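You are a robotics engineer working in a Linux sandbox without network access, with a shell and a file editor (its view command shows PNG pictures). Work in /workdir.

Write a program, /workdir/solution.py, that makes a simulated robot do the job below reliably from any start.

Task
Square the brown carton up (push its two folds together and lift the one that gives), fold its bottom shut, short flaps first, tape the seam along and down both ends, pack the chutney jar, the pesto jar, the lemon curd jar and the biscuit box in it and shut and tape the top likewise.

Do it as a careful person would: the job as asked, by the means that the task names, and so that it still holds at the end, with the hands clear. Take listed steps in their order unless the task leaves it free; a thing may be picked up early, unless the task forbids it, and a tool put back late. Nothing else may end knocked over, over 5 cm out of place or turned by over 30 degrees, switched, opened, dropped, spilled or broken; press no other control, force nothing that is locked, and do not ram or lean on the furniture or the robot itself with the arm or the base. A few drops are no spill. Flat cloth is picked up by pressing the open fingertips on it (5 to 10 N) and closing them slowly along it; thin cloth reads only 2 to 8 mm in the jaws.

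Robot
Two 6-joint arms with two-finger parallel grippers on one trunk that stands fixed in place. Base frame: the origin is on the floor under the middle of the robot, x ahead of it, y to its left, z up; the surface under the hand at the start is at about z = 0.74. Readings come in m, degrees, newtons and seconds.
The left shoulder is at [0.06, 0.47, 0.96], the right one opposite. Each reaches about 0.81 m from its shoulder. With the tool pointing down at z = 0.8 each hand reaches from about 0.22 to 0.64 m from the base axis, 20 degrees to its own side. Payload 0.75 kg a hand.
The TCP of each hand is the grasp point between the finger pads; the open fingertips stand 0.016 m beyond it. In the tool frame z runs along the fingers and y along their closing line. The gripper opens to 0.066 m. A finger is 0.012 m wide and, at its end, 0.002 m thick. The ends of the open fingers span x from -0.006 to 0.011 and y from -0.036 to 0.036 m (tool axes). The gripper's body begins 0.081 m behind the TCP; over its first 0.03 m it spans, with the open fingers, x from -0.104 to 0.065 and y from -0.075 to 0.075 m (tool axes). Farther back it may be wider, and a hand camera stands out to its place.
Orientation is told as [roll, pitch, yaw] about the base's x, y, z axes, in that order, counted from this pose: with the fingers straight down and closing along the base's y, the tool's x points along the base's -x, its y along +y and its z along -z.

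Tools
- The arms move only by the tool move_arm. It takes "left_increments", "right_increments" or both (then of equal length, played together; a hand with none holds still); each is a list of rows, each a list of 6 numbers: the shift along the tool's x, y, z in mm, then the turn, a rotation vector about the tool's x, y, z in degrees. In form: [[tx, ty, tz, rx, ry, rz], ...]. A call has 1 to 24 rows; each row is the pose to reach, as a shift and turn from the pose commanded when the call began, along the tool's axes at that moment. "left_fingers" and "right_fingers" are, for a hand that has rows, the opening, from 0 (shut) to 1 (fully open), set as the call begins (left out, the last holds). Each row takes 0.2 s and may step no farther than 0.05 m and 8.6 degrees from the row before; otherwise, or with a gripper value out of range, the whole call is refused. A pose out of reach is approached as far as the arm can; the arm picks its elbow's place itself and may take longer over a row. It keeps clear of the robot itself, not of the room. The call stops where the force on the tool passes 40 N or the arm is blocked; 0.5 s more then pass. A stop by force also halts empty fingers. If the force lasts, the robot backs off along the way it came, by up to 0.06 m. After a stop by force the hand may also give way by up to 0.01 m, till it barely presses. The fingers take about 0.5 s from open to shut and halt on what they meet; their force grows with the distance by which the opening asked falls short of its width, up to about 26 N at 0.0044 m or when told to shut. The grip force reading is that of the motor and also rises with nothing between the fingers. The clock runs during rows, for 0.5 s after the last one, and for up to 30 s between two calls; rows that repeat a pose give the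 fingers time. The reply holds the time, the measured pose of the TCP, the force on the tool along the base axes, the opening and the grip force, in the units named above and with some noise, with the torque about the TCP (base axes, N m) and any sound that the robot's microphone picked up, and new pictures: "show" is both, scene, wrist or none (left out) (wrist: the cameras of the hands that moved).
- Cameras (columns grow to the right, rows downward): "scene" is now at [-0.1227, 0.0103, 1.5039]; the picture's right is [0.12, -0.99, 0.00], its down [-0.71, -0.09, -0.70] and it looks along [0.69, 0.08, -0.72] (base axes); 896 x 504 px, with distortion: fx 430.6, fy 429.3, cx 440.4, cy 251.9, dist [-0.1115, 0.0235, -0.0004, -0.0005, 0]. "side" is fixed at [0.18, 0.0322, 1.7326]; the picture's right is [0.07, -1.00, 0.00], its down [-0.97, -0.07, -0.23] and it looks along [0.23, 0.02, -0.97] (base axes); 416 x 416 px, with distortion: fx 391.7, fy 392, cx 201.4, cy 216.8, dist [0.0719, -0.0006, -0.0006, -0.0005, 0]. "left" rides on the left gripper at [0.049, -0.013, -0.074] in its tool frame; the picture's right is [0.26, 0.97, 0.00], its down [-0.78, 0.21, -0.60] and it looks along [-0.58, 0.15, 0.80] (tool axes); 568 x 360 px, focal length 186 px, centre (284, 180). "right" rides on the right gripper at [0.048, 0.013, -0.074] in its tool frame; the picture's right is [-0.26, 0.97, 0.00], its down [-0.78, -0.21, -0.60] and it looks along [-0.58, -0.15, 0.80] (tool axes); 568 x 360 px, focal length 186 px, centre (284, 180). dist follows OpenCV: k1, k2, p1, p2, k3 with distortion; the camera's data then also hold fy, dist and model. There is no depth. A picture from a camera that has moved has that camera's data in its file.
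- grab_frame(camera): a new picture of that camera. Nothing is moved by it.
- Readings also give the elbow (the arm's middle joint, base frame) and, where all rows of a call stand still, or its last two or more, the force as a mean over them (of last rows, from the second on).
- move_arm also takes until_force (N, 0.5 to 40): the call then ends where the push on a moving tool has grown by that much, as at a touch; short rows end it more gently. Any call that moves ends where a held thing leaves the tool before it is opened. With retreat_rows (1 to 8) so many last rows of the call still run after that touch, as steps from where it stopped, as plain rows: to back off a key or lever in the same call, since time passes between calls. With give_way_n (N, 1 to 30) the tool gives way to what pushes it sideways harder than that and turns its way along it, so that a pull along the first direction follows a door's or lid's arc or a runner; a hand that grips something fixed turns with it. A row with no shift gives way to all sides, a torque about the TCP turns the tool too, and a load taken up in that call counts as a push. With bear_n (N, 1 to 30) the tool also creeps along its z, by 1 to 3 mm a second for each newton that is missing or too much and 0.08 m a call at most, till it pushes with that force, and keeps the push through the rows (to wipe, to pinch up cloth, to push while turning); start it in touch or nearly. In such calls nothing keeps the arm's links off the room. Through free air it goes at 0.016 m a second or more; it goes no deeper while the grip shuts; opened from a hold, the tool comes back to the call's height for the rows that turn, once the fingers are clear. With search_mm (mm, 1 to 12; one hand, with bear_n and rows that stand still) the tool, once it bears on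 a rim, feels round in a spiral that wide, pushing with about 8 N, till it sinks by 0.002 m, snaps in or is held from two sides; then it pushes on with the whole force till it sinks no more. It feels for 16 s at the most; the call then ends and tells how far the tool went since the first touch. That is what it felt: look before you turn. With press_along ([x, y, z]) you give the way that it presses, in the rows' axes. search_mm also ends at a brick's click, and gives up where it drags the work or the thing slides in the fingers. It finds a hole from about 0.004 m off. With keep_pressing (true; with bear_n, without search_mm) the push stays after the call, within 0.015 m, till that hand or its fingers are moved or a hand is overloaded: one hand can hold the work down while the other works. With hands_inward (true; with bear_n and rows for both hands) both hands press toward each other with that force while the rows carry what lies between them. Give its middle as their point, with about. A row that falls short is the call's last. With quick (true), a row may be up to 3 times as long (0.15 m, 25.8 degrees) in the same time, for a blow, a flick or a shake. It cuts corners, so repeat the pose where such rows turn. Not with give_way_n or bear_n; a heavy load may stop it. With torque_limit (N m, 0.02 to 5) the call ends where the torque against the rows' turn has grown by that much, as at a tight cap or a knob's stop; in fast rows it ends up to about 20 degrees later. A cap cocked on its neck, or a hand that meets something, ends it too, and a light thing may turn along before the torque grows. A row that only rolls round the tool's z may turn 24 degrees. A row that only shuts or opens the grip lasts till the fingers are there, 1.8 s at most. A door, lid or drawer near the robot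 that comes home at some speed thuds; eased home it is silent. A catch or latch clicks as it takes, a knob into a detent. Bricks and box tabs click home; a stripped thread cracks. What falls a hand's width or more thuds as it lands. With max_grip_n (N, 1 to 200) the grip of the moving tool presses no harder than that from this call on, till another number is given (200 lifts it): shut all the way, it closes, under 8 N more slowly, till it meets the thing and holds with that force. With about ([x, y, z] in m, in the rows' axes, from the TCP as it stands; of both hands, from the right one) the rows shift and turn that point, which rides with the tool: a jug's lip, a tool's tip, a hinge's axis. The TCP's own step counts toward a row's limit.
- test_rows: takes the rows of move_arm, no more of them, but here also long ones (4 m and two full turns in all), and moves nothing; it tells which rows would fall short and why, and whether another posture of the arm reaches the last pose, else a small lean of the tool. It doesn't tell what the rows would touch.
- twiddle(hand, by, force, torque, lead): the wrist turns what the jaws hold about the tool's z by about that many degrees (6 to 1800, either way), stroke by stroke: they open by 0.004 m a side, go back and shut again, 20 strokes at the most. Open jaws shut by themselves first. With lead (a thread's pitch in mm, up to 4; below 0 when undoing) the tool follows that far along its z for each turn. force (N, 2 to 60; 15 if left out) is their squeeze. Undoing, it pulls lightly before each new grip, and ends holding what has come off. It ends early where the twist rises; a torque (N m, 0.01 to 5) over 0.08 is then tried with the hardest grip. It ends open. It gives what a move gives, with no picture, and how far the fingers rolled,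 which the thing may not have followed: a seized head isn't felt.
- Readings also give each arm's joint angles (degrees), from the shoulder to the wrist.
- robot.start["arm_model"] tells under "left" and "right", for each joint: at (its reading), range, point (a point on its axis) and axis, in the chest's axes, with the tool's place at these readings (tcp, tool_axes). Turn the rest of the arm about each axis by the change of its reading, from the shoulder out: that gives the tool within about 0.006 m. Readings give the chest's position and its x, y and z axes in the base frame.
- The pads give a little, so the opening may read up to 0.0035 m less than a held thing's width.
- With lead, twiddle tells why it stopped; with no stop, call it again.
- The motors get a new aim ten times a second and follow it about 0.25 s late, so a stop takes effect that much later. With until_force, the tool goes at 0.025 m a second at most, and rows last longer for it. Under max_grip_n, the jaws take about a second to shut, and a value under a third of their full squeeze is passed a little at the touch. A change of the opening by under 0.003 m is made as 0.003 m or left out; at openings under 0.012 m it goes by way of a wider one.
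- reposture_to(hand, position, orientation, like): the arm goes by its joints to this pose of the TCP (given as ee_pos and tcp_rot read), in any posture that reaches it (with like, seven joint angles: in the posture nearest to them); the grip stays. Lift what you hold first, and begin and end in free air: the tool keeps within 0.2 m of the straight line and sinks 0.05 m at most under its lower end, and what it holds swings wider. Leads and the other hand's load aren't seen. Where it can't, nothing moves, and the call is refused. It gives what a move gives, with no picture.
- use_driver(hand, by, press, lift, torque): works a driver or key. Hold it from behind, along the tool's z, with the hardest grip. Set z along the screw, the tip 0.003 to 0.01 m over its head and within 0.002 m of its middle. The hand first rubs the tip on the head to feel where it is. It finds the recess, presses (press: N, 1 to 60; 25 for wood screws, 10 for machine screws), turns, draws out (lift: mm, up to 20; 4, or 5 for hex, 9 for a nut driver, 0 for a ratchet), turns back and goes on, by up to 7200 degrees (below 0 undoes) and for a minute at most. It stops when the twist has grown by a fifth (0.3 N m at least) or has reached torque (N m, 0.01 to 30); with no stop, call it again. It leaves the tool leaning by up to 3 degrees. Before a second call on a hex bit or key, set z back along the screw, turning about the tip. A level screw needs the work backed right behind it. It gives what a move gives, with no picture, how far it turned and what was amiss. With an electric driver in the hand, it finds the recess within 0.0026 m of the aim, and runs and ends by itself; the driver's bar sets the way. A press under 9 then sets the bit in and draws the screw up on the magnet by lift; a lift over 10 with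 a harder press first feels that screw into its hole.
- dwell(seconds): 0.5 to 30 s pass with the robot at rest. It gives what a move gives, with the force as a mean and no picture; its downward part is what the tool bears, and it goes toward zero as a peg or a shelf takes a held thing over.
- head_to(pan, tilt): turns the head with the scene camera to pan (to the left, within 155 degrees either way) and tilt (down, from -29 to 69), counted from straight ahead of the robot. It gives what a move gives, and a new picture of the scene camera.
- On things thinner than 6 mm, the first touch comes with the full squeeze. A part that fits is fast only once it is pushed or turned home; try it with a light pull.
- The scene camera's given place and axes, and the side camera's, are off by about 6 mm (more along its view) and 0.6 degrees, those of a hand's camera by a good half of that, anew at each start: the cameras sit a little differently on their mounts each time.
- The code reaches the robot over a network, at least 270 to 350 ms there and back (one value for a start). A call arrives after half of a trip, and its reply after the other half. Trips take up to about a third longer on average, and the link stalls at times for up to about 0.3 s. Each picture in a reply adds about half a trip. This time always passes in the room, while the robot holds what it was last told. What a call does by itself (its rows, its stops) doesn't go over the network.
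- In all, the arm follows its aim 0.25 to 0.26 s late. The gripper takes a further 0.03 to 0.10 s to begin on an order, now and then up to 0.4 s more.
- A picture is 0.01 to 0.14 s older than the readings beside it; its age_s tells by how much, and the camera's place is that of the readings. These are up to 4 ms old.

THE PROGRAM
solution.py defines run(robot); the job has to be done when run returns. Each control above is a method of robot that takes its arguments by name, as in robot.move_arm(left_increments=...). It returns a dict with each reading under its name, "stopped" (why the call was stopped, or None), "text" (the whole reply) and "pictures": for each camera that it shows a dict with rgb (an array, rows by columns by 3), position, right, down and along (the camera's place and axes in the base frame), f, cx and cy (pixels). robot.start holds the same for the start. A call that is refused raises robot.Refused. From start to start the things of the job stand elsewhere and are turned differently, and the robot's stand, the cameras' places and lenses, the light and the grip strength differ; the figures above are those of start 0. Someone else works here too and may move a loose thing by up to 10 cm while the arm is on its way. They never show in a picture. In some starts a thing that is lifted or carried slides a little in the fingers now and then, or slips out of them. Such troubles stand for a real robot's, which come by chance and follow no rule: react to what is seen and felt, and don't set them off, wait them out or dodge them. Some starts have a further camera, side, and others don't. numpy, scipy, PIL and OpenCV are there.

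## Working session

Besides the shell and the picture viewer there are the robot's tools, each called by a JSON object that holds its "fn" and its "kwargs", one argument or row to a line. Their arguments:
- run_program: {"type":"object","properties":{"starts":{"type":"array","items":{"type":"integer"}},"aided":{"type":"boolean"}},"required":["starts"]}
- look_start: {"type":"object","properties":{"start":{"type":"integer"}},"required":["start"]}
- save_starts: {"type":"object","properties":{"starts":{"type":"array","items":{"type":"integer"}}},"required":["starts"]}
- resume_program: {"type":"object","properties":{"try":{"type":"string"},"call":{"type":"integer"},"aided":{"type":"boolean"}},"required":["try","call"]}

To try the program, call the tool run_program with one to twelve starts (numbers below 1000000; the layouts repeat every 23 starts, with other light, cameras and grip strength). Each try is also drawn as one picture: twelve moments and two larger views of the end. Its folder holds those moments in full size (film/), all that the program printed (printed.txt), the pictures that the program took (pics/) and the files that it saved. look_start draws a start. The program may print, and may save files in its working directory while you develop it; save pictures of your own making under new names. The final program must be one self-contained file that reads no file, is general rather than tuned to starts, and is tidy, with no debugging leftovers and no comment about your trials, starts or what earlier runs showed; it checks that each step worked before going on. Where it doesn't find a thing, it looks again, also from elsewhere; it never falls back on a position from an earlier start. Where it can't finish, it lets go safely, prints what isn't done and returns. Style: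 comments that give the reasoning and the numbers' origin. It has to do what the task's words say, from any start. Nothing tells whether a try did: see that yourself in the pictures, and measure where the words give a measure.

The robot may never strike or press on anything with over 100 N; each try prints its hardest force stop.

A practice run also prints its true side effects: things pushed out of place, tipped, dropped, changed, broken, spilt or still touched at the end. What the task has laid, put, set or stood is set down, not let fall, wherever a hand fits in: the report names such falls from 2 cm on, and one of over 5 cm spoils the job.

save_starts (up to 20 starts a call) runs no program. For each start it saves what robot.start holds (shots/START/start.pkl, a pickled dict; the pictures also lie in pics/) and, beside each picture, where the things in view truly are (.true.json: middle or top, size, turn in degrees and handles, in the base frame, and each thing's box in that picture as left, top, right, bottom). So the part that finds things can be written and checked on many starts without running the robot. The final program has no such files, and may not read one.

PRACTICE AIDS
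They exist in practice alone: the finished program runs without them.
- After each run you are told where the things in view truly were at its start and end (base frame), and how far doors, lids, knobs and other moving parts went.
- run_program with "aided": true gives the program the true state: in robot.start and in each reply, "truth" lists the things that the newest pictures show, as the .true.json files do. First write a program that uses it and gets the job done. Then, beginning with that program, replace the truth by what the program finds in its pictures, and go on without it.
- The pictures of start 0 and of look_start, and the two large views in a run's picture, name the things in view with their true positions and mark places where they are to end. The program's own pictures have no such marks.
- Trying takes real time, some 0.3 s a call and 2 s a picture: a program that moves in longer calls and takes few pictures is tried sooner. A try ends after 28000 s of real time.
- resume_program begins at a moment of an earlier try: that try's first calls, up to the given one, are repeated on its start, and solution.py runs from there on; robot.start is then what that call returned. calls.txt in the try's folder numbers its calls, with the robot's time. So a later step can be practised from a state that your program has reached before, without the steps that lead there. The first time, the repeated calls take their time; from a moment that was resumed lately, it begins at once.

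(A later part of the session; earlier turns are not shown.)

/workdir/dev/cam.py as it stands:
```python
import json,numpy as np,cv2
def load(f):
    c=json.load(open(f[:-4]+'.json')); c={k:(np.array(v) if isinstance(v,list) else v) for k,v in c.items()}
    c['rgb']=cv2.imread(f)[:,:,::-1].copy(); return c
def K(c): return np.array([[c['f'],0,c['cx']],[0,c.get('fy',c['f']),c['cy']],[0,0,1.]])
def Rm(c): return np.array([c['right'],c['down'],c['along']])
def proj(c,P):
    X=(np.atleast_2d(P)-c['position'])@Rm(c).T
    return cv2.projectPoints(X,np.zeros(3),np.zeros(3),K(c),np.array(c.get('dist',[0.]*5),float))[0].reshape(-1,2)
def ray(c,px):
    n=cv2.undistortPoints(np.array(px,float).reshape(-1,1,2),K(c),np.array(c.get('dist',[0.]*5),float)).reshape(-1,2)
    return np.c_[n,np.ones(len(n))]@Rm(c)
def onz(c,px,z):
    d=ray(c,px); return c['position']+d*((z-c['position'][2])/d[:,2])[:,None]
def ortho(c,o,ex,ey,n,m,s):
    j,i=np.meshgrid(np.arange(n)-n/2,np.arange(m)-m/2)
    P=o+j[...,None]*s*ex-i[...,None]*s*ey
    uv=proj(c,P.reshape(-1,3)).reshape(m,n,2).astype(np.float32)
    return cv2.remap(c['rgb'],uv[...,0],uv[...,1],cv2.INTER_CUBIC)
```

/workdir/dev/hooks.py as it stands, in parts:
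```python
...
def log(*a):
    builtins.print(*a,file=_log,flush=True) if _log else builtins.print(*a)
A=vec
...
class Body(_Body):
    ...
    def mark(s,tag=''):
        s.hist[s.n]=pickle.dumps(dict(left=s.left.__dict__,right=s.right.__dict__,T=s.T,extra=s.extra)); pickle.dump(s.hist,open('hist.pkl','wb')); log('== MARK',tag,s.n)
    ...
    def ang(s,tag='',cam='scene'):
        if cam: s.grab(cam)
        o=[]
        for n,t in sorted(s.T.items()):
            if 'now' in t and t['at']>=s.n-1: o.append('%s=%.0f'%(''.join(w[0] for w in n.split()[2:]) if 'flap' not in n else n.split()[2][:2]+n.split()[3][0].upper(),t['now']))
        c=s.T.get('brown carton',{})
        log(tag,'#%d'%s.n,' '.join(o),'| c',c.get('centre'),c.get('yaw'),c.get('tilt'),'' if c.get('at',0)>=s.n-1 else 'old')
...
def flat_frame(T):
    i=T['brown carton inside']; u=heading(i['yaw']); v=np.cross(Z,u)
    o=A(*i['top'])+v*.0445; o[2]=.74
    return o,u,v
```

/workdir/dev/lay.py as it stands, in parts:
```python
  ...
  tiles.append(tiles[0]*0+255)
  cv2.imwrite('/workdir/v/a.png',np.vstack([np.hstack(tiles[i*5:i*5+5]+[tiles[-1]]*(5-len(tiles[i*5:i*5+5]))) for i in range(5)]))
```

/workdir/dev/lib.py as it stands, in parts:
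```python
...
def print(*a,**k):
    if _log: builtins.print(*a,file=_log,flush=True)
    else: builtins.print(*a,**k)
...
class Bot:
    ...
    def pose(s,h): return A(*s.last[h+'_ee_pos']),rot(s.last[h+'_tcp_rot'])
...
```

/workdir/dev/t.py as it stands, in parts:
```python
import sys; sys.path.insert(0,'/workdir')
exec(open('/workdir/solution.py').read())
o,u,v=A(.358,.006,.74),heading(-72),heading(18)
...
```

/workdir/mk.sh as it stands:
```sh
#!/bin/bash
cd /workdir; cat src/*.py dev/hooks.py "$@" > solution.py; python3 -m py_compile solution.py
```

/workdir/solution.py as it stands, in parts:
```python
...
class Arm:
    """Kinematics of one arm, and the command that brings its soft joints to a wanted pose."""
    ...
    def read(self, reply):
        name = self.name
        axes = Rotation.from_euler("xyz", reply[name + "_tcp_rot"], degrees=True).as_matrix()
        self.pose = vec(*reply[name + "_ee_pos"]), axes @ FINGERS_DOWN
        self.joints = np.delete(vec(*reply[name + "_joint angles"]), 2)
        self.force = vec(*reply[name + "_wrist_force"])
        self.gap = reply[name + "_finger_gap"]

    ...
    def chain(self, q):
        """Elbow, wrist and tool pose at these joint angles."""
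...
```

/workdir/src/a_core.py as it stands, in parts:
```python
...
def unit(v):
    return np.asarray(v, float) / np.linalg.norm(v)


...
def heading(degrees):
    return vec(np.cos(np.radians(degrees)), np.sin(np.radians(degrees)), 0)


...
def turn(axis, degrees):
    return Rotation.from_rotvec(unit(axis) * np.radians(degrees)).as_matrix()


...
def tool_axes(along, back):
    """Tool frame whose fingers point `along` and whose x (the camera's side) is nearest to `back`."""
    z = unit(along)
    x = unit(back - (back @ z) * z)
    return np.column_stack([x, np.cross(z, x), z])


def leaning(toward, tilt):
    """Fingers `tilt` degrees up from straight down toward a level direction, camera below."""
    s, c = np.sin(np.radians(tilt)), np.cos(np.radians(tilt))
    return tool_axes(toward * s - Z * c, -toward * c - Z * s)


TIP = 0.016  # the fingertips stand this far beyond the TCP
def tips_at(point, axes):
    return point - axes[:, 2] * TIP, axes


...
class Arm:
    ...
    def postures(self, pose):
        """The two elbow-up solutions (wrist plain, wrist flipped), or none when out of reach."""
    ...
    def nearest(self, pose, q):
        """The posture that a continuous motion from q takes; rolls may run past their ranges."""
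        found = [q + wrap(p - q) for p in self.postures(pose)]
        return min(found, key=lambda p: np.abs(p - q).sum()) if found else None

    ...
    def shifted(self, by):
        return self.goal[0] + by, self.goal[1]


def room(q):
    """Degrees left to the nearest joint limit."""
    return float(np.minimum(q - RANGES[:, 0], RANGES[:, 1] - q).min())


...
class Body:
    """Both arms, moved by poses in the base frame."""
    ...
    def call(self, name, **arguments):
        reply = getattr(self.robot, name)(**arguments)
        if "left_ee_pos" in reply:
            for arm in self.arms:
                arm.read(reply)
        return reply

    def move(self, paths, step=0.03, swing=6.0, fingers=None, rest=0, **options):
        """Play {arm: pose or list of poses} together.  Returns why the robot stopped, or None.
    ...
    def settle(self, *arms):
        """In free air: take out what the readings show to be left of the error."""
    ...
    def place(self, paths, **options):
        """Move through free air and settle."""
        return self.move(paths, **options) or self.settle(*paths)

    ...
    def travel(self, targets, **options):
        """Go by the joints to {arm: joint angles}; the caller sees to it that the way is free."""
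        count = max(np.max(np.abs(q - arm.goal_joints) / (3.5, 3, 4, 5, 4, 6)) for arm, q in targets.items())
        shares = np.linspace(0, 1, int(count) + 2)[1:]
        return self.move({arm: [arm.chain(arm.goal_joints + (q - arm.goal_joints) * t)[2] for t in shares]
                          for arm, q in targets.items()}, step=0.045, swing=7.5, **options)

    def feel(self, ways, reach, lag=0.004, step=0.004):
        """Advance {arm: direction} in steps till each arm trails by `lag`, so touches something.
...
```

View /workdir/v/m.png

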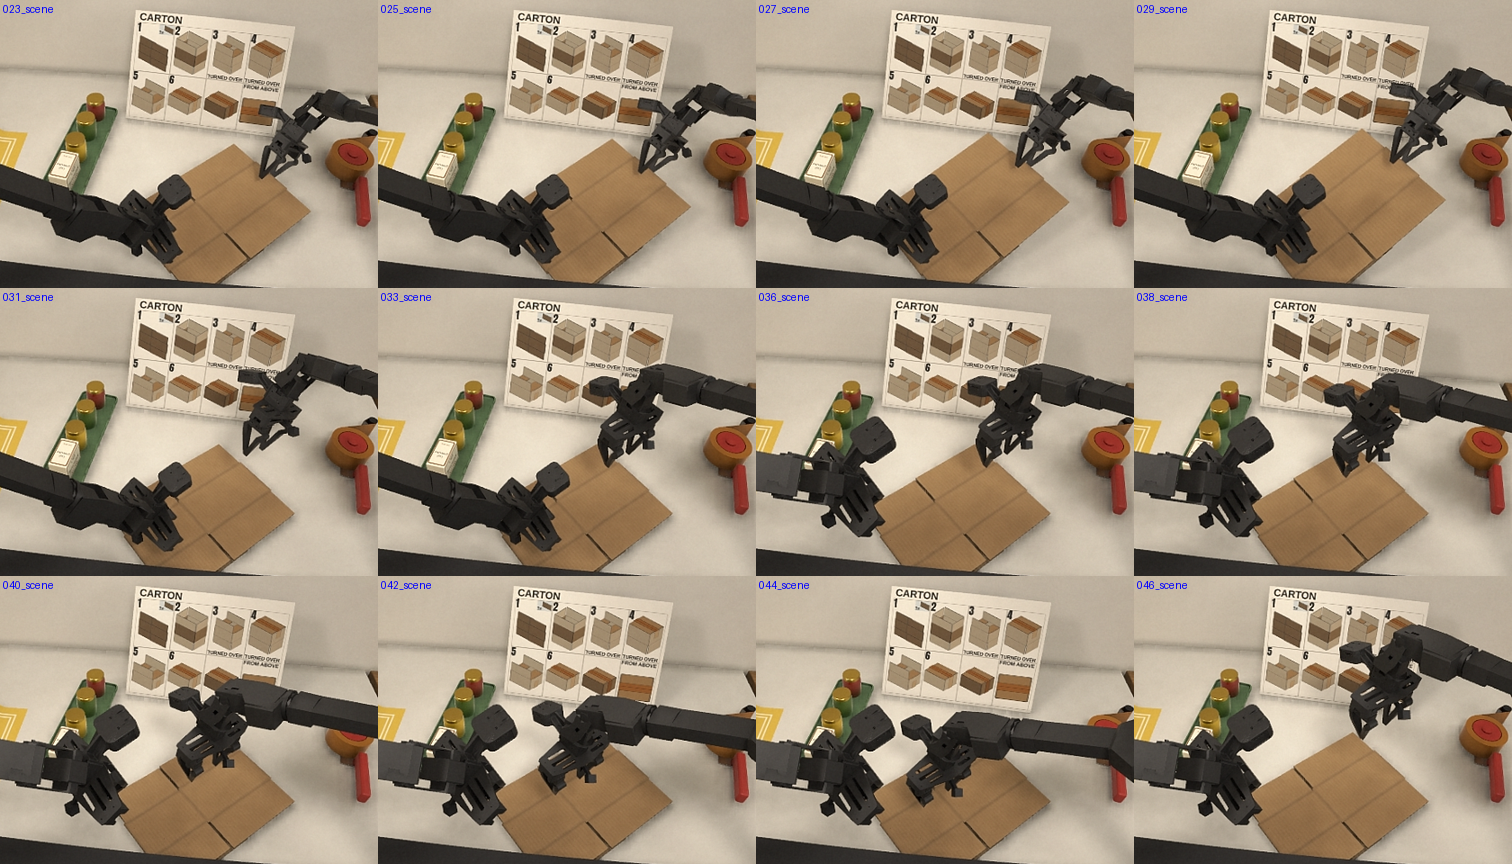

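```bash
cd /workdir; python3 - <<'E'
import sys; sys.path.insert(0,'dev')
from cam import *
import pickle
for s in (0,1,2,3,5):
  for cam in ('scene','side'):
    c=load(f'shots/{s}/pics/000_{cam}.png'); g=c['rgb'].astype(float).mean(2)
    out=[]
    for z in (.74,.80,.83,.86):
        xs=np.arange(.0,.35,.001); P=np.c_[xs,xs*0-.05,xs*0+z]; uv=proj(c,P)
        ok=(uv[:,1]<g.shape[0]-1)&(uv[:,1]>0)
        val=np.array([g[int(v),int(u)] for u,v in uv[ok]]); k=np.argmax(val>85)
        out.append(round(xs[ok][k],3))
    print(s,cam,out)
st=pickle.load(open('shots/0/start.pkl','rb')); print(st.keys()); print(st['text'])
E
```

```text
0 scene [np.float64(0.223), np.float64(0.194), np.float64(0.181), np.float64(0.168)]
0 side [np.float64(0.203), np.float64(0.202), np.float64(0.2), np.float64(0.199)]
1 scene [np.float64(0.234), np.float64(0.207), np.float64(0.193), np.float64(0.179)]
1 side [np.float64(0.0), np.float64(0.0), np.float64(0.0), np.float64(0.0)]
2 scene [np.float64(0.239), np.float64(0.209), np.float64(0.195), np.float64(0.181)]
2 side [np.float64(0.0), np.float64(0.0), np.float64(0.0), np.float64(0.0)]
3 scene [np.float64(0.23), np.float64(0.201), np.float64(0.186), np.float64(0.173)]
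3 side [np.float64(0.267), np.float64(0.299), np.float64(0.0), np.float64(0.136)]
5 scene [np.float64(0.231), np.float64(0.202), np.float64(0.188), np.float64(0.176)]
5 side [np.float64(0.203), np.float64(0.221), np.float64(0.232), np.float64(0.241)]
dict_keys(['stopped', 'text', 'time_s', 'left_ee_pos', 'left_tcp_rot', 'left_wrist_force', 'left_moment', 'left_finger_gap', 'left_gripper_force', 'left_joint angles', 'left_elbow', 'right_ee_pos', 'right_tcp_rot', 'right_wrist_force', 'right_moment', 'right_finger_gap', 'right_gripper_force', 'right_joint angles', 'right_elbow', 'chest position', 'chest axes', 'head pan, tilt', 'pictures', 'arm_model'])
time_s: 0.0
left_ee_pos: [0.3365, 0.2481, 1.0865]
left_tcp_rot: [0.5, 0.6, -0.1]
left_wrist_force: [-0.6, -0.3, -0.5]
left_moment: [-0.01, 0.0, -0.01]
left_finger_gap: 0.0659
left_gripper_force: 0.2
left_joint angles: [38.7, -0.2, 0.0, 85.2, 0.0, 95.9, 38.6]
left_elbow: [0.106, 0.4331, 1.26]
right_ee_pos: [0.3408, -0.09, 1.0049]
right_tcp_rot: [-0.8, 0.5, 0.3]
right_wrist_force: [0.0, 0.0, 0.6]
right_moment: [-0.05, 0.0, 0.02]
right_finger_gap: 0.0659
right_gripper_force: 0.1
right_joint angles: [53.6, 23.9, 0.0, 67.2, 0.0, 89.9, 53.2]
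right_elbow: [0.1641, -0.3291, 1.2099]
chest position: [0.0, -0.0001, 0.9602]
chest axes: [[1.0, 0.0, 0.0], [0.0, 1.0, 0.0], [0.0, 0.0, 1.0]]
head pan, tilt: [7.0, 45.7]
```

```bash
cd /workdir
cat > dev/e6.py <<'E'
def cframe(b):
    c=b.T['brown carton']; u=heading(c['yaw']); return A(*c['centre'][:2],.74),u,np.cross(Z,u)
def run(robot):
    b=Body(robot); o,u,v=flat_frame(b.T); L,R=b.arms
    o1,u1=A(.39,-.11,.74),heading(-90)
    def pads(o,u,z): return {L:tips_at(o-u*.07+Z*z,leaning(u,12)),R:tips_at(o+u*.2+Z*z,leaning(-u,12))}
    b.place(pads(o,u,.035)); b.st('above')
    b.move(pads(o,u,.006),step=.008); b.st('press')
    b.move(pads(o1,u1,.006),step=.012); b.settle(L,R) if 0 else 0; b.st('dragged')
    b.move({a:(a.pose[0]+Z*.005,a.goal[1]) for a in b.arms}); b.move({a:a.shifted(Z*.05) for a in b.arms}); b.ang(); b.mark()
    o,u,v=cframe(b); Apt=o-u*.1; B=o+u*.1; C=o+u*.25
    def hook(tip,tilt):
        s,c=np.sin(np.radians(tilt)),np.cos(np.radians(tilt)); ax=tool_axes(-u*s-Z*c,-v); up=-u*c+Z*s
        return tips_at(tip+up*.034,ax)
    b.move({L:tips_at(Apt-u*.025+Z*.08,leaning(u,12)),R:hook(C+u*.025+Z*.08,25)},fingers={L:0,R:1})
    b.place({L:tips_at(Apt-u*.02+Z*.02,leaning(u,12)),R:hook(C+u*.02+Z*.02,25)}); b.st('above'); log(R.joints)
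    b.feel({L:-Z,R:-Z},.03); b.st('down')
    b.move({a:(a.goal[0]+Z*(a.pose[0][2]-a.goal[0][2]+.0015),a.goal[1]) for a in b.arms}); b.st('up')
    b.move({L:L.shifted(u*.02),R:R.shifted(-u*.045)},step=.005); b.st('in'); b.ang(); b.mark()
    lt=L.goal[0]+L.goal[1][:,2]*TIP
    def at(a,r,tilt,dz=0,s=0):
        t=np.radians(a); return hook(B+u*s+r*(np.cos(t)*u+Z*np.sin(t))+Z*(.006+dz),tilt)
    for a,r,t,s,tl in((10,.125,25,0,12),(20,.125,30,0,12),(35,.128,35,0,15),(50,.133,35,.02,25),(65,.133,25,.05,38),(80,.128,8,.08,42)):
        b.move({R:at(a,r,t,s=s),L:tips_at(lt+u*s+Z*s*.1,leaning(u,tl))},step=.012); b.st(a); b.ang()
    b.mark()
    b.move({L:L.shifted(-u*.02+Z*.04)}); b.move({L:L.shifted(-u*.1+Z*.15)}); b.ang('L away')
    for a in (100,120,135,148):
        b.move({R:at(a,.15,4,-.018,s)},step=.012); b.st(a,[R]); b.ang(); b.mark()
    b.move({R:[at(120,.15,4,-.01,s),at(90,.15,4,.01,s),at(90,.15,4,.04,s)]},step=.015); b.ang('released'); b.mark()
    b.call('dwell',seconds=20); b.ang('later')
E
./mk.sh dev/e6.py
```

```text
(no output)
```

{"fn": "run_program", "kwargs": {
  "starts": [0],
  "aided": true
}}

```text
start 0: the program ran to its end; ended at 81 s after 46 calls; force stops 0; side effects: none; picture: runs/019_start0/film.png
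truly, at the start (base frame, m): brown carton middle [0.358, 0.006, 0.742], turned -72.0 degrees; chutney jar middle [0.684, 0.192, 0.778], turned 73.0 degrees; brown carton inside top [0.316, -0.008, 0.818], turned -72.0 degrees; pesto jar middle [0.605, 0.204, 0.778], turned 82.0 degrees; lemon curd jar middle [0.526, 0.217, 0.778], turned 91.0 degrees; biscuit box middle [0.447, 0.229, 0.774], turned 81.0 degrees; brown carton back bottom flap middle [0.319, -0.164, 0.751], turned to 0.0 degrees (shut 90.0, open 0.0); brown carton back wall middle [0.404, -0.137, 0.751], turned to 178.0 degrees (shut 90.0, open 0.0); brown carton front bottom flap middle [0.274, -0.021, 0.742], turned to 0.0 degrees (shut 90.0, open 0.0); brown carton left bottom flap middle [0.27, 0.004, 0.748], turned to 0.0 degrees (shut 90.0, open 0.0); brown carton left wall middle [0.351, 0.03, 0.748], turned to 2.0 degrees (shut 90.0, open 0.0); brown carton back top flap middle [0.488, -0.11, 0.751], turned to 0.0 degrees (shut 90.0, open 0.0); brown carton front top flap middle [0.443, 0.033, 0.742], turned to 0.0 degrees (shut 90.0, open 0.0); brown carton left top flap middle [0.432, 0.055, 0.748], turned to 0.0 degrees (shut 90.0, open 0.0); pantry tray middle [0.558, 0.212, 0.746], turned 81.0 degrees
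truly, at the end (base frame, m): brown carton middle [0.395, -0.081, 0.742], turned -90.0 degrees; chutney jar middle [0.684, 0.192, 0.778], turned 73.0 degrees; brown carton inside top [0.35, -0.082, 0.818], turned -90.0 degrees; pesto jar middle [0.605, 0.204, 0.778], turned 82.0 degrees; lemon curd jar middle [0.526, 0.217, 0.778], turned 91.0 degrees; biscuit box middle [0.447, 0.229, 0.774], turned 81.0 degrees; brown carton back wall middle [0.395, -0.231, 0.751], turned to 178.0 degrees (shut 90.0, open 0.0); brown carton back top flap middle [0.484, -0.231, 0.751], turned to 0.0 degrees (shut 90.0, open 0.0); brown carton back bottom flap middle [0.306, -0.232, 0.751], turned to 0.0 degrees (shut 90.0, open 0.0); brown carton left wall middle [0.395, -0.056, 0.748], turned to 2.0 degrees (shut 90.0, open 0.0); brown carton left bottom flap middle [0.31, -0.057, 0.748], turned to 0.0 degrees (shut 90.0, open 0.0); brown carton left top flap middle [0.48, -0.056, 0.748], turned to 0.0 degrees (shut 90.0, open 0.0); brown carton front bottom flap middle [0.306, -0.082, 0.742], turned to 0.0 degrees (shut 90.0, open 0.0); brown carton front top flap middle [0.484, -0.081, 0.742], turned to 0.0 degrees (shut 90.0, open 0.0); pantry tray middle [0.558, 0.212, 0.746], turned 81.0 degrees; red tape gun middle [0.528, -0.489, 0.769], turned -14.0 degrees
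truly, parts that move: brown carton back bottom flap turns from 90 (shut) to 0 (open) degrees: 0 at the start, 0 to 0 on the way, 0 at the end; brown carton back wall turns from 90 (shut) to 0 (open) degrees: 178 at the start, 178 to 178 on the way, 178 at the end; brown carton front bottom flap turns from 90 (shut) to 0 (open) degrees: 0 at the start, 0 to 0 on the way, 0 at the end; brown carton left bottom flap turns from 90 (shut) to 0 (open) degrees: 0 at the start, 0 to 0 on the way, 0 at the end; brown carton left wall turns from 90 (shut) to 0 (open) degrees: 2 at the start, 2 to 2 on the way, 2 at the end; brown carton back top flap turns from 90 (shut) to 0 (open) degrees: 0 at the start, 0 to 0 on the way, 0 at the end; brown carton front top flap turns from 90 (shut) to 0 (open) degrees: 0 at the start, 0 to 0 on the way, 0 at the end; brown carton left top flap turns from 90 (shut) to 0 (open) degrees: 0 at the start, 0 to 0 on the way, 0 at the end
```

```bash
cd /workdir; W=260 ./L; python3 dev/mont.py last scene .9 4 300,100,720,420 -13:-1
```

```text
/workdir/runs/019_start0/ 00:41
above #2 l tip[0.337 0.071 0.776] lag[ 0.  1. -1.] F[ 0. -0.  2.] g0.0659 r tip[ 0.421 -0.185  0.776] lag[-1.  1. -1.] F[1. 0. 3.] g0.0659
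press #3 l tip[0.337 0.073 0.753] lag[-0. -0. -7.] F[-5.  7. 14.] g0.0659 r tip[ 0.421 -0.185  0.754] lag[-1.  1. -8.] F[-6. -6. 20.] g0.0659
dragged #4 l tip[ 0.396 -0.043  0.757] lag[ -6.   2. -11.] F[-8. 12.  2.] g0.0659 r tip[ 0.395 -0.301  0.753] lag[-4. -9. -7.] F[6. 4. 2.] g0.0657
 #7 baB=0 baT=0 bw=178 frB=0 frT=0 leB=0 leT=0 lw=2 | c [0.393, -0.094, 0.742] -89.0 0 
== MARK  7
above #10 l tip[0.393 0.024 0.762] lag[-2.  1. -2.] F[ 2. -1.  2.] g0.0000 r tip[ 0.396 -0.332  0.774] lag[ 1. -1.  1.] F[-3. -2.  3.] g0.0659
[  7.8  22.4 122.6  41.1  39.8 -26.3]
down #16 l tip[0.392 0.025 0.748] lag[-1.  1. -4.] F[-1.  1.  2.] g0.0000 r tip[ 0.397 -0.332  0.757] lag[ 0. -1. -6.] F[-13.  -6.  28.] g0.0651
up #17 l tip[0.389 0.027 0.747] lag[ 2. -1.  2.] F[ 7. -8. -5.] g0.0000 r tip[ 0.396 -0.332  0.757] lag[ 1. -2.  1.] F[ 1. -0. -2.] g0.0657
in #18 l tip[0.395 0.004 0.756] lag[-3.  2. -6.] F[-6.  8.  2.] g0.0000 r tip[ 0.401 -0.286  0.762] lag[-4. -2. -4.] F[-5. -2.  2.] g0.0659
 #19 baB=0 baT=0 bw=178 frB=0 frT=0 leB=0 leT=0 lw=2 | c [0.392, -0.067, 0.742] -89.0 0 
== MARK  19
10 #20 l tip[0.395 0.004 0.756] lag[-3.  2. -6.] F[-6.  8.  2.] g0.0000 r tip[ 0.4   -0.284  0.786] lag[-4. -2. -4.] F[-0.  0. -5.] g0.0659
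 #21 baB=0 baT=0 bw=178 frB=0 frT=0 leB=0 leT=0 lw=2 | c [0.392, -0.066, 0.742] -89.0 0 
20 #22 l tip[0.395 0.004 0.756] lag[-3.  2. -6.] F[-4.  8.  1.] g0.0000 r tip[ 0.398 -0.28   0.809] lag[-2. -2. -3.] F[ 6.  1. -4.] g0.0659
 #23 baB=0 baT=0 bw=178 frB=0 frT=0 leB=0 leT=0 lw=2 | c [0.392, -0.066, 0.742] -89.0 0 
35 #24 l tip[0.392 0.004 0.75 ] lag[-1.  2. -1.] F[ 7. -9. -2.] g0.0000 r tip[ 0.399 -0.268  0.844] lag[-3. -3. -5.] F[ 0. -0. -4.] g0.0659
 #25 baB=0 baT=0 bw=178 frB=0 frT=0 leB=0 leT=0 lw=2 | c [0.392, -0.066, 0.742] -89.0 0 
50 #26 l tip[ 0.396 -0.013  0.752] lag[-5. -1. -1.] F[ 8. -8. -3.] g0.0000 r tip[ 0.397 -0.271  0.872] lag[-1. -1. -4.] F[ 0.  0. -5.] g0.0659
 #27 baB=0 baT=0 bw=178 frB=0 frT=0 leB=0 leT=0 lw=2 | c [0.395, -0.081, 0.742] -90.0 0 
65 #28 l tip[ 0.397 -0.045  0.762] lag[-4.  1. -8.] F[ 2. -1.  2.] g0.0000 r tip[ 0.397 -0.269  0.886] lag[-1. -1. -5.] F[ 0. -1. -4.] g0.0659
 #29 baB=0 baT=0 bw=178 frB=0 frT=0 leB=0 leT=0 lw=2 | c [0.395, -0.081, 0.742] -90.0 0 
80 #30 l tip[ 0.397 -0.076  0.766] lag[-4.  2. -8.] F[-5.  6.  4.] g0.0000 r tip[ 0.398 -0.26   0.883] lag[-2. -2. -6.] F[-6. -3. -1.] g0.0659
 #31 baB=0 baT=0 bw=178 frB=0 frT=0 leB=0 leT=0 lw=2 | c [0.395, -0.081, 0.742] -90.0 0 
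== MARK  31
L away #34 baB=0 baT=0 bw=178 frB=0 frT=0 leB=0 leT=0 lw=2 | c [0.395, -0.081, 0.742] -90.0 0 
100 #35 r tip[ 0.398 -0.212  0.886] lag[-2. -1. -8.] F[-6. -4.  0.] g0.0659
 #36 baB=0 baT=0 bw=178 frB=0 frT=0 leB=0 leT=0 lw=2 | c [0.395, -0.081, 0.742] -90.0 0 
== MARK  36
120 #37 r tip[ 0.397 -0.163  0.869] lag[-3. -2. -8.] F[-4. -5.  1.] g0.0659
 #38 baB=0 baT=0 bw=178 frB=0 frT=0 leB=0 leT=0 lw=2 | c [0.395, -0.081, 0.742] -90.0 0 
== MARK  38
135 #39 r tip[ 0.397 -0.131  0.845] lag[-3. -3. -9.] F[-6. -4.  1.] g0.0659
 #40 baB=0 baT=0 bw=178 frB=0 frT=0 leB=0 leT=0 lw=2 | c [0.395, -0.081, 0.742] -90.0 0 
== MARK  40
148 #41 r tip[ 0.397 -0.109  0.82 ] lag[ -3.  -4. -10.] F[-5. -5.  2.] g0.0659
 #42 baB=0 baT=0 bw=178 frB=0 frT=0 leB=0 leT=0 lw=2 | c [0.395, -0.081, 0.742] -90.0 0 
== MARK  42
released #44 baB=0 baT=0 bw=178 frB=0 frT=0 leB=0 leT=0 lw=2 | c [0.395, -0.081, 0.742] -90.0 0 
== MARK  44
later #46 baB=0 baT=0 bw=178 frB=0 frT=0 leB=0 leT=0 lw=2 | c [0.395, -0.081, 0.742] -90.0 0 
/workdir/runs/019_start0 12 (1512, 864)
```

View /workdir/v/m.png

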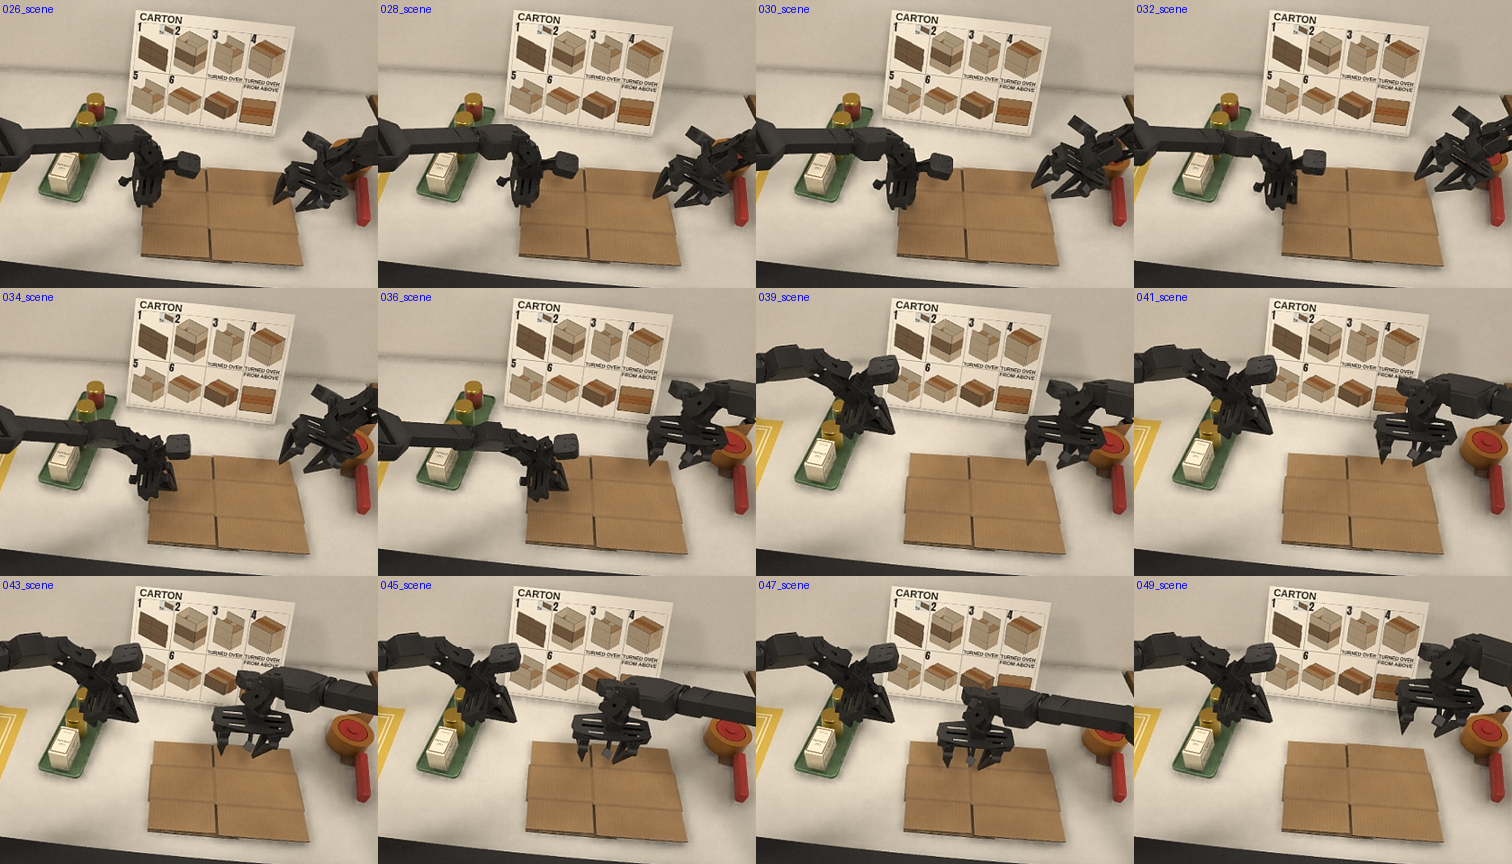

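```bash
cd /workdir; cat > dev/cal.py <<'E'
def run(robot):
    b=Body(robot); L,R=b.arms; rng=np.random.default_rng(int(abs(L.pose[0][0])*1e5)); D=[]
    def pose(a):
        while 1:
            r=rng.uniform(.3,.68); br=rng.uniform(-5,55)*a.sign; p=a.shoulder+heading(br)*r; p[2]=rng.uniform(.87,1.1)
            if p[0]<.33 or p[0]>.58 or p[1]*a.sign>-.12: continue
            ax=leaning(heading(br+rng.uniform(-40,40)),rng.uniform(0,60))@turn(Z,rng.uniform(-90,90))
            q=a.postures((p,ax))
            if q and room(q[0])>8 and 22<q[0][4] and q[0][2]>22 and abs(q[0][3])<80: return q[0]
    for k in range(22):
        b.travel({a:pose(a) for a in b.arms})
        for j in range(7):
            q0={a:a.joints for a in b.arms}
            if j:
                s=rng.choice([.003,.008,.02])
                try: b.move({a:a.shifted(unit(rng.normal(size=3))*s) for a in b.arms})
                except Failed: break
            for a in b.arms: D.append(dict(arm=a.name,j=j,cmd=a.nearest(a.sent,a.goal_joints),q=a.joints,q0=q0[a],goal=a.goal_joints,F=a.force,lag=a.lag))
    pickle.dump(D,open('cal.pkl','wb'))
E
./mk.sh dev/cal.py
```

```text
(no output)
```

{"fn": "run_program", "kwargs": {
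  "starts": [0,1,2],
  "aided": true
}}

```text
start 0: the program ran to its end; ended at 263 s after 162 calls; force stops 0; side effects: none; picture: runs/020_start0/film.png
truly, at the start (base frame, m): brown carton middle [0.358, 0.006, 0.742], turned -72.0 degrees; chutney jar middle [0.684, 0.192, 0.778], turned 73.0 degrees; brown carton inside top [0.316, -0.008, 0.818], turned -72.0 degrees; pesto jar middle [0.605, 0.204, 0.778], turned 82.0 degrees; lemon curd jar middle [0.526, 0.217, 0.778], turned 91.0 degrees; biscuit box middle [0.447, 0.229, 0.774], turned 81.0 degrees; brown carton back bottom flap middle [0.319, -0.164, 0.751], turned to 0.0 degrees (shut 90.0, open 0.0); brown carton back wall middle [0.404, -0.137, 0.751], turned to 178.0 degrees (shut 90.0, open 0.0); brown carton front bottom flap middle [0.274, -0.021, 0.742], turned to 0.0 degrees (shut 90.0, open 0.0); brown carton left bottom flap middle [0.27, 0.004, 0.748], turned to 0.0 degrees (shut 90.0, open 0.0); brown carton left wall middle [0.351, 0.03, 0.748], turned to 2.0 degrees (shut 90.0, open 0.0); brown carton back top flap middle [0.488, -0.11, 0.751], turned to 0.0 degrees (shut 90.0, open 0.0); brown carton front top flap middle [0.443, 0.033, 0.742], turned to 0.0 degrees (shut 90.0, open 0.0); brown carton left top flap middle [0.432, 0.055, 0.748], turned to 0.0 degrees (shut 90.0, open 0.0); pantry tray middle [0.558, 0.212, 0.746], turned 81.0 degrees
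truly, at the end (base frame, m): brown carton middle [0.358, 0.006, 0.742], turned -72.0 degrees; chutney jar middle [0.684, 0.192, 0.778], turned 73.0 degrees; brown carton inside top [0.316, -0.008, 0.818], turned -72.0 degrees; pesto jar middle [0.605, 0.204, 0.778], turned 82.0 degrees; lemon curd jar middle [0.526, 0.217, 0.778], turned 91.0 degrees; biscuit box middle [0.447, 0.229, 0.774], turned 81.0 degrees; brown carton back top flap middle [0.488, -0.11, 0.751], turned to 0.0 degrees (shut 90.0, open 0.0); leaflet middle [0.766, -0.109, 0.873], turned -94.0 degrees; brown carton back wall middle [0.404, -0.137, 0.751], turned to 178.0 degrees (shut 90.0, open 0.0); red tape gun middle [0.528, -0.489, 0.769], turned -14.0 degrees; brown carton back bottom flap middle [0.319, -0.164, 0.751], turned to 0.0 degrees (shut 90.0, open 0.0); pantry tray middle [0.558, 0.212, 0.746], turned 81.0 degrees; brown carton front top flap middle [0.443, 0.033, 0.742], turned to 0.0 degrees (shut 90.0, open 0.0); yellow napkin middle [0.421, 0.549, 0.742], its own corners [[0.6, 0.373, 0.74], [0.601, 0.726, 0.74], [0.24, 0.723, 0.74], [0.24, 0.374, 0.74]], 100% lying open; brown carton left top flap middle [0.432, 0.055, 0.748], turned to 0.0 degrees (shut 90.0, open 0.0); brown carton left wall middle [0.351, 0.03, 0.748], turned to 2.0 degrees (shut 90.0, open 0.0)
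truly, parts that move: brown carton back bottom flap turns from 90 (shut) to 0 (open) degrees: 0 at the start, 0 to 0 on the way, 0 at the end; brown carton back wall turns from 90 (shut) to 0 (open) degrees: 178 at the start, 178 to 178 on the way, 178 at the end; brown carton front bottom flap turns from 90 (shut) to 0 (open) degrees: 0 at the start, 0 to 0 on the way, 0 at the end; brown carton left bottom flap turns from 90 (shut) to 0 (open) degrees: 0 at the start, 0 to 0 on the way, 0 at the end; brown carton left wall turns from 90 (shut) to 0 (open) degrees: 2 at the start, 2 to 2 on the way, 2 at the end; brown carton back top flap turns from 90 (shut) to 0 (open) degrees: 0 at the start, 0 to 0 on the way, 0 at the end; brown carton front top flap turns from 90 (shut) to 0 (open) degrees: 0 at the start, 0 to 0 on the way, 0 at the end; brown carton left top flap turns from 90 (shut) to 0 (open) degrees: 0 at the start, 0 to 0 on the way, 0 at the end

start 1: the program ran to its end; ended at 283 s after 163 calls; force stops 0; side effects: none; picture: runs/020_start1/film.png
truly, at the start (base frame, m): brown carton middle [0.42, -0.156, 0.742], turned -81.0 degrees; chutney jar middle [0.479, 0.147, 0.778], turned -77.0 degrees; brown carton inside top [0.376, -0.163, 0.818], turned -81.0 degrees; pesto jar middle [0.554, 0.175, 0.778], turned -68.0 degrees; lemon curd jar middle [0.629, 0.203, 0.778], turned -59.0 degrees; biscuit box middle [0.704, 0.232, 0.774], turned -69.0 degrees; brown carton left wall middle [0.416, -0.131, 0.748], turned to 2.0 degrees (shut 90.0, open 0.0); brown carton left bottom flap middle [0.333, -0.145, 0.748], turned to 0.0 degrees (shut 90.0, open 0.0); brown carton front bottom flap middle [0.333, -0.171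, 0.742], turned to 0.0 degrees (shut 90.0, open 0.0); brown carton left top flap middle [0.5, -0.117, 0.748], turned to 0.0 degrees (shut 90.0, open 0.0); brown carton front top flap middle [0.508, -0.141, 0.742], turned to 0.0 degrees (shut 90.0, open 0.0); brown carton back wall middle [0.445, -0.304, 0.751], turned to 178.0 degrees (shut 90.0, open 0.0); brown carton back bottom flap middle [0.357, -0.318, 0.751], turned to 0.0 degrees (shut 90.0, open 0.0); brown carton back top flap middle [0.533, -0.289, 0.751], turned to 0.0 degrees (shut 90.0, open 0.0); pantry tray middle [0.599, 0.192, 0.746], turned -69.0 degrees; yellow napkin middle [0.471, 0.499, 0.742], its own corners [[0.65, 0.323, 0.74], [0.65, 0.677, 0.74], [0.29, 0.673, 0.74], [0.29, 0.324, 0.74]], 100% lying open
truly, at the end (base frame, m): brown carton middle [0.42, -0.156, 0.742], turned -81.0 degrees; chutney jar middle [0.479, 0.147, 0.778], turned -77.0 degrees; brown carton inside top [0.376, -0.163, 0.818], turned -81.0 degrees; pesto jar middle [0.554, 0.175, 0.778], turned -68.0 degrees; lemon curd jar middle [0.629, 0.203, 0.778], turned -59.0 degrees; biscuit box middle [0.704, 0.232, 0.774], turned -69.0 degrees; brown carton back bottom flap middle [0.357, -0.318, 0.751], turned to 0.0 degrees (shut 90.0, open 0.0); brown carton back wall middle [0.445, -0.304, 0.751], turned to 178.0 degrees (shut 90.0, open 0.0); yellow napkin middle [0.471, 0.499, 0.742], its own corners [[0.65, 0.323, 0.74], [0.65, 0.677, 0.74], [0.29, 0.673, 0.74], [0.29, 0.324, 0.74]], 100% lying open; brown carton back top flap middle [0.533, -0.289, 0.751], turned to 0.0 degrees (shut 90.0, open 0.0); red tape gun middle [0.482, -0.516, 0.769], turned -9.0 degrees; brown carton front bottom flap middle [0.333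, -0.171, 0.742], turned to 0.0 degrees (shut 90.0, open 0.0); brown carton left bottom flap middle [0.333, -0.145, 0.748], turned to 0.0 degrees (shut 90.0, open 0.0); brown carton left wall middle [0.416, -0.131, 0.748], turned to 2.0 degrees (shut 90.0, open 0.0); pantry tray middle [0.599, 0.192, 0.746], turned -69.0 degrees; brown carton front top flap middle [0.508, -0.141, 0.742], turned to 0.0 degrees (shut 90.0, open 0.0)
truly, parts that move: brown carton left wall turns from 90 (shut) to 0 (open) degrees: 2 at the start, 2 to 2 on the way, 2 at the end; brown carton left bottom flap turns from 90 (shut) to 0 (open) degrees: 0 at the start, 0 to 0 on the way, 0 at the end; brown carton front bottom flap turns from 90 (shut) to 0 (open) degrees: 0 at the start, 0 to 0 on the way, 0 at the end; brown carton left top flap turns from 90 (shut) to 0 (open) degrees: 0 at the start, 0 to 0 on the way, 0 at the end; brown carton front top flap turns from 90 (shut) to 0 (open) degrees: 0 at the start, 0 to 0 on the way, 0 at the end; brown carton back wall turns from 90 (shut) to 0 (open) degrees: 178 at the start, 178 to 178 on the way, 178 at the end; brown carton back bottom flap turns from 90 (shut) to 0 (open) degrees: 0 at the start, 0 to 0 on the way, 0 at the end; brown carton back top flap turns from 90 (shut) to 0 (open) degrees: 0 at the start, 0 to 0 on the way, 0 at the end

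start 2: the program ran to its end; ended at 257 s after 159 calls; force stops 0; side effects: none; picture: runs/020_start2/film.png
truly, at the start (base frame, m): brown carton middle [0.429, -0.182, 0.742], turned -73.0 degrees; chutney jar middle [0.392, 0.156, 0.778], turned -81.0 degrees; brown carton inside top [0.386, -0.195, 0.818], turned -73.0 degrees; pesto jar middle [0.468, 0.179, 0.778], turned -72.0 degrees; lemon curd jar middle [0.545, 0.202, 0.778], turned -63.0 degrees; biscuit box middle [0.622, 0.225, 0.774], turned -73.0 degrees; pantry tray middle [0.514, 0.193, 0.746], turned -73.0 degrees; brown carton left bottom flap middle [0.34, -0.183, 0.748], turned to 0.0 degrees (shut 90.0, open 0.0); brown carton front bottom flap middle [0.344, -0.208, 0.742], turned to 0.0 degrees (shut 90.0, open 0.0); brown carton left wall middle [0.421, -0.158, 0.748], turned to 2.0 degrees (shut 90.0, open 0.0); brown carton left top flap middle [0.502, -0.132, 0.748], turned to 0.0 degrees (shut 90.0, open 0.0); brown carton back bottom flap middle [0.389, -0.351, 0.751], turned to 0.0 degrees (shut 90.0, open 0.0); brown carton front top flap middle [0.513, -0.155, 0.742], turned to 0.0 degrees (shut 90.0, open 0.0); brown carton back wall middle [0.473, -0.325, 0.751], turned to 178.0 degrees (shut 90.0, open 0.0); brown carton back top flap middle [0.558, -0.298, 0.751], turned to 0.0 degrees (shut 90.0, open 0.0)
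truly, at the end (base frame, m): brown carton middle [0.429, -0.182, 0.742], turned -73.0 degrees; chutney jar middle [0.392, 0.156, 0.778], turned -81.0 degrees; brown carton inside top [0.386, -0.195, 0.818], turned -73.0 degrees; pesto jar middle [0.468, 0.179, 0.778], turned -72.0 degrees; lemon curd jar middle [0.545, 0.202, 0.778], turned -63.0 degrees; biscuit box middle [0.622, 0.225, 0.774], turned -73.0 degrees; pantry tray middle [0.514, 0.193, 0.746], turned -73.0 degrees; brown carton back wall middle [0.473, -0.325, 0.751], turned to 178.0 degrees (shut 90.0, open 0.0); brown carton back top flap middle [0.558, -0.298, 0.751], turned to 0.0 degrees (shut 90.0, open 0.0); red tape gun middle [0.512, -0.488, 0.769], turned 6.0 degrees; brown carton back bottom flap middle [0.389, -0.351, 0.751], turned to 0.0 degrees (shut 90.0, open 0.0); brown carton front top flap middle [0.513, -0.155, 0.742], turned to 0.0 degrees (shut 90.0, open 0.0); brown carton left wall middle [0.421, -0.158, 0.748], turned to 2.0 degrees (shut 90.0, open 0.0); brown carton left top flap middle [0.502, -0.132, 0.748], turned to 0.0 degrees (shut 90.0, open 0.0); brown carton front bottom flap middle [0.344, -0.208, 0.742], turned to 0.0 degrees (shut 90.0, open 0.0); brown carton left bottom flap middle [0.34, -0.183, 0.748], turned to 0.0 degrees (shut 90.0, open 0.0)
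truly, parts that move: brown carton left bottom flap turns from 90 (shut) to 0 (open) degrees: 0 at the start, 0 to 0 on the way, 0 at the end; brown carton front bottom flap turns from 90 (shut) to 0 (open) degrees: 0 at the start, 0 to 0 on the way, 0 at the end; brown carton left wall turns from 90 (shut) to 0 (open) degrees: 2 at the start, 2 to 2 on the way, 2 at the end; brown carton left top flap turns from 90 (shut) to 0 (open) degrees: 0 at the start, 0 to 0 on the way, 0 at the end; brown carton back bottom flap turns from 90 (shut) to 0 (open) degrees: 0 at the start, 0 to 0 on the way, 0 at the end; brown carton front top flap turns from 90 (shut) to 0 (open) degrees: 0 at the start, 0 to 0 on the way, 0 at the end; brown carton back wall turns from 90 (shut) to 0 (open) degrees: 178 at the start, 178 to 178 on the way, 178 at the end; brown carton back top flap turns from 90 (shut) to 0 (open) degrees: 0 at the start, 0 to 0 on the way, 0 at the end
```

```bash
cd /workdir; cat > dev/an4.py <<'E'
exec(open('/workdir/solution.py').read())
import matplotlib; matplotlib.use('Agg'); import matplotlib.pyplot as plt
fig,ax=plt.subplots(3,6,figsize=(18,9))
for s in range(3):
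    D=pickle.load(open(f'/workdir/runs/020_start{s}/cal.pkl','rb'))
    for nm,mk in(('left','o'),('right','x')):
        a=Arm(nm); d=[x for x in D if x['arm']==nm]
        e=np.array([x['q']-x['cmd'] for x in d]); m=np.array([x['q']-x['q0'] for x in d]); j=np.array([x['j'] for x in d])
        for k in range(1,len(d)):
            if j[k]==0: m[k]=d[k]['q']-d[k-1]['q']
        r=[]
        for x in d:
            el,w,(p,_)=a.chain(x['q']); h=heading(a.sign*x['q'][0])
            r.append([0,((w+p)/2-a.shoulder)@h,((w+p)/2-el)@h,0,0,0])
        r=np.array(r); r[:,0]=r[:,1]; r[:,3:]=np.array([x['q'][3:] for x in d])
        for i in range(6):
            c=np.where(m[:,i]>.3,'r',np.where(m[:,i]<-.3,'b','0.7')); ax[s,i].scatter(r[:,i],e[:,i],c=c,marker=mk,s=12)
        print(s,nm,'lag sd',(np.array([x['lag'] for x in d])*1000).std(0),'mean',(np.array([x['lag'] for x in d])*1000).mean(0))
plt.tight_layout(); plt.savefig('/workdir/v/a.png',dpi=90)
E
python3 dev/an4.py
```

```text
Traceback (most recent call last):
  File "/workdir/dev/an4.py", line 2, in <module>
    import matplotlib; matplotlib.use('Agg'); import matplotlib.pyplot as plt
    ^^^^^^^^^^^^^^^^^
ModuleNotFoundError: No module named 'matplotlib'
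```

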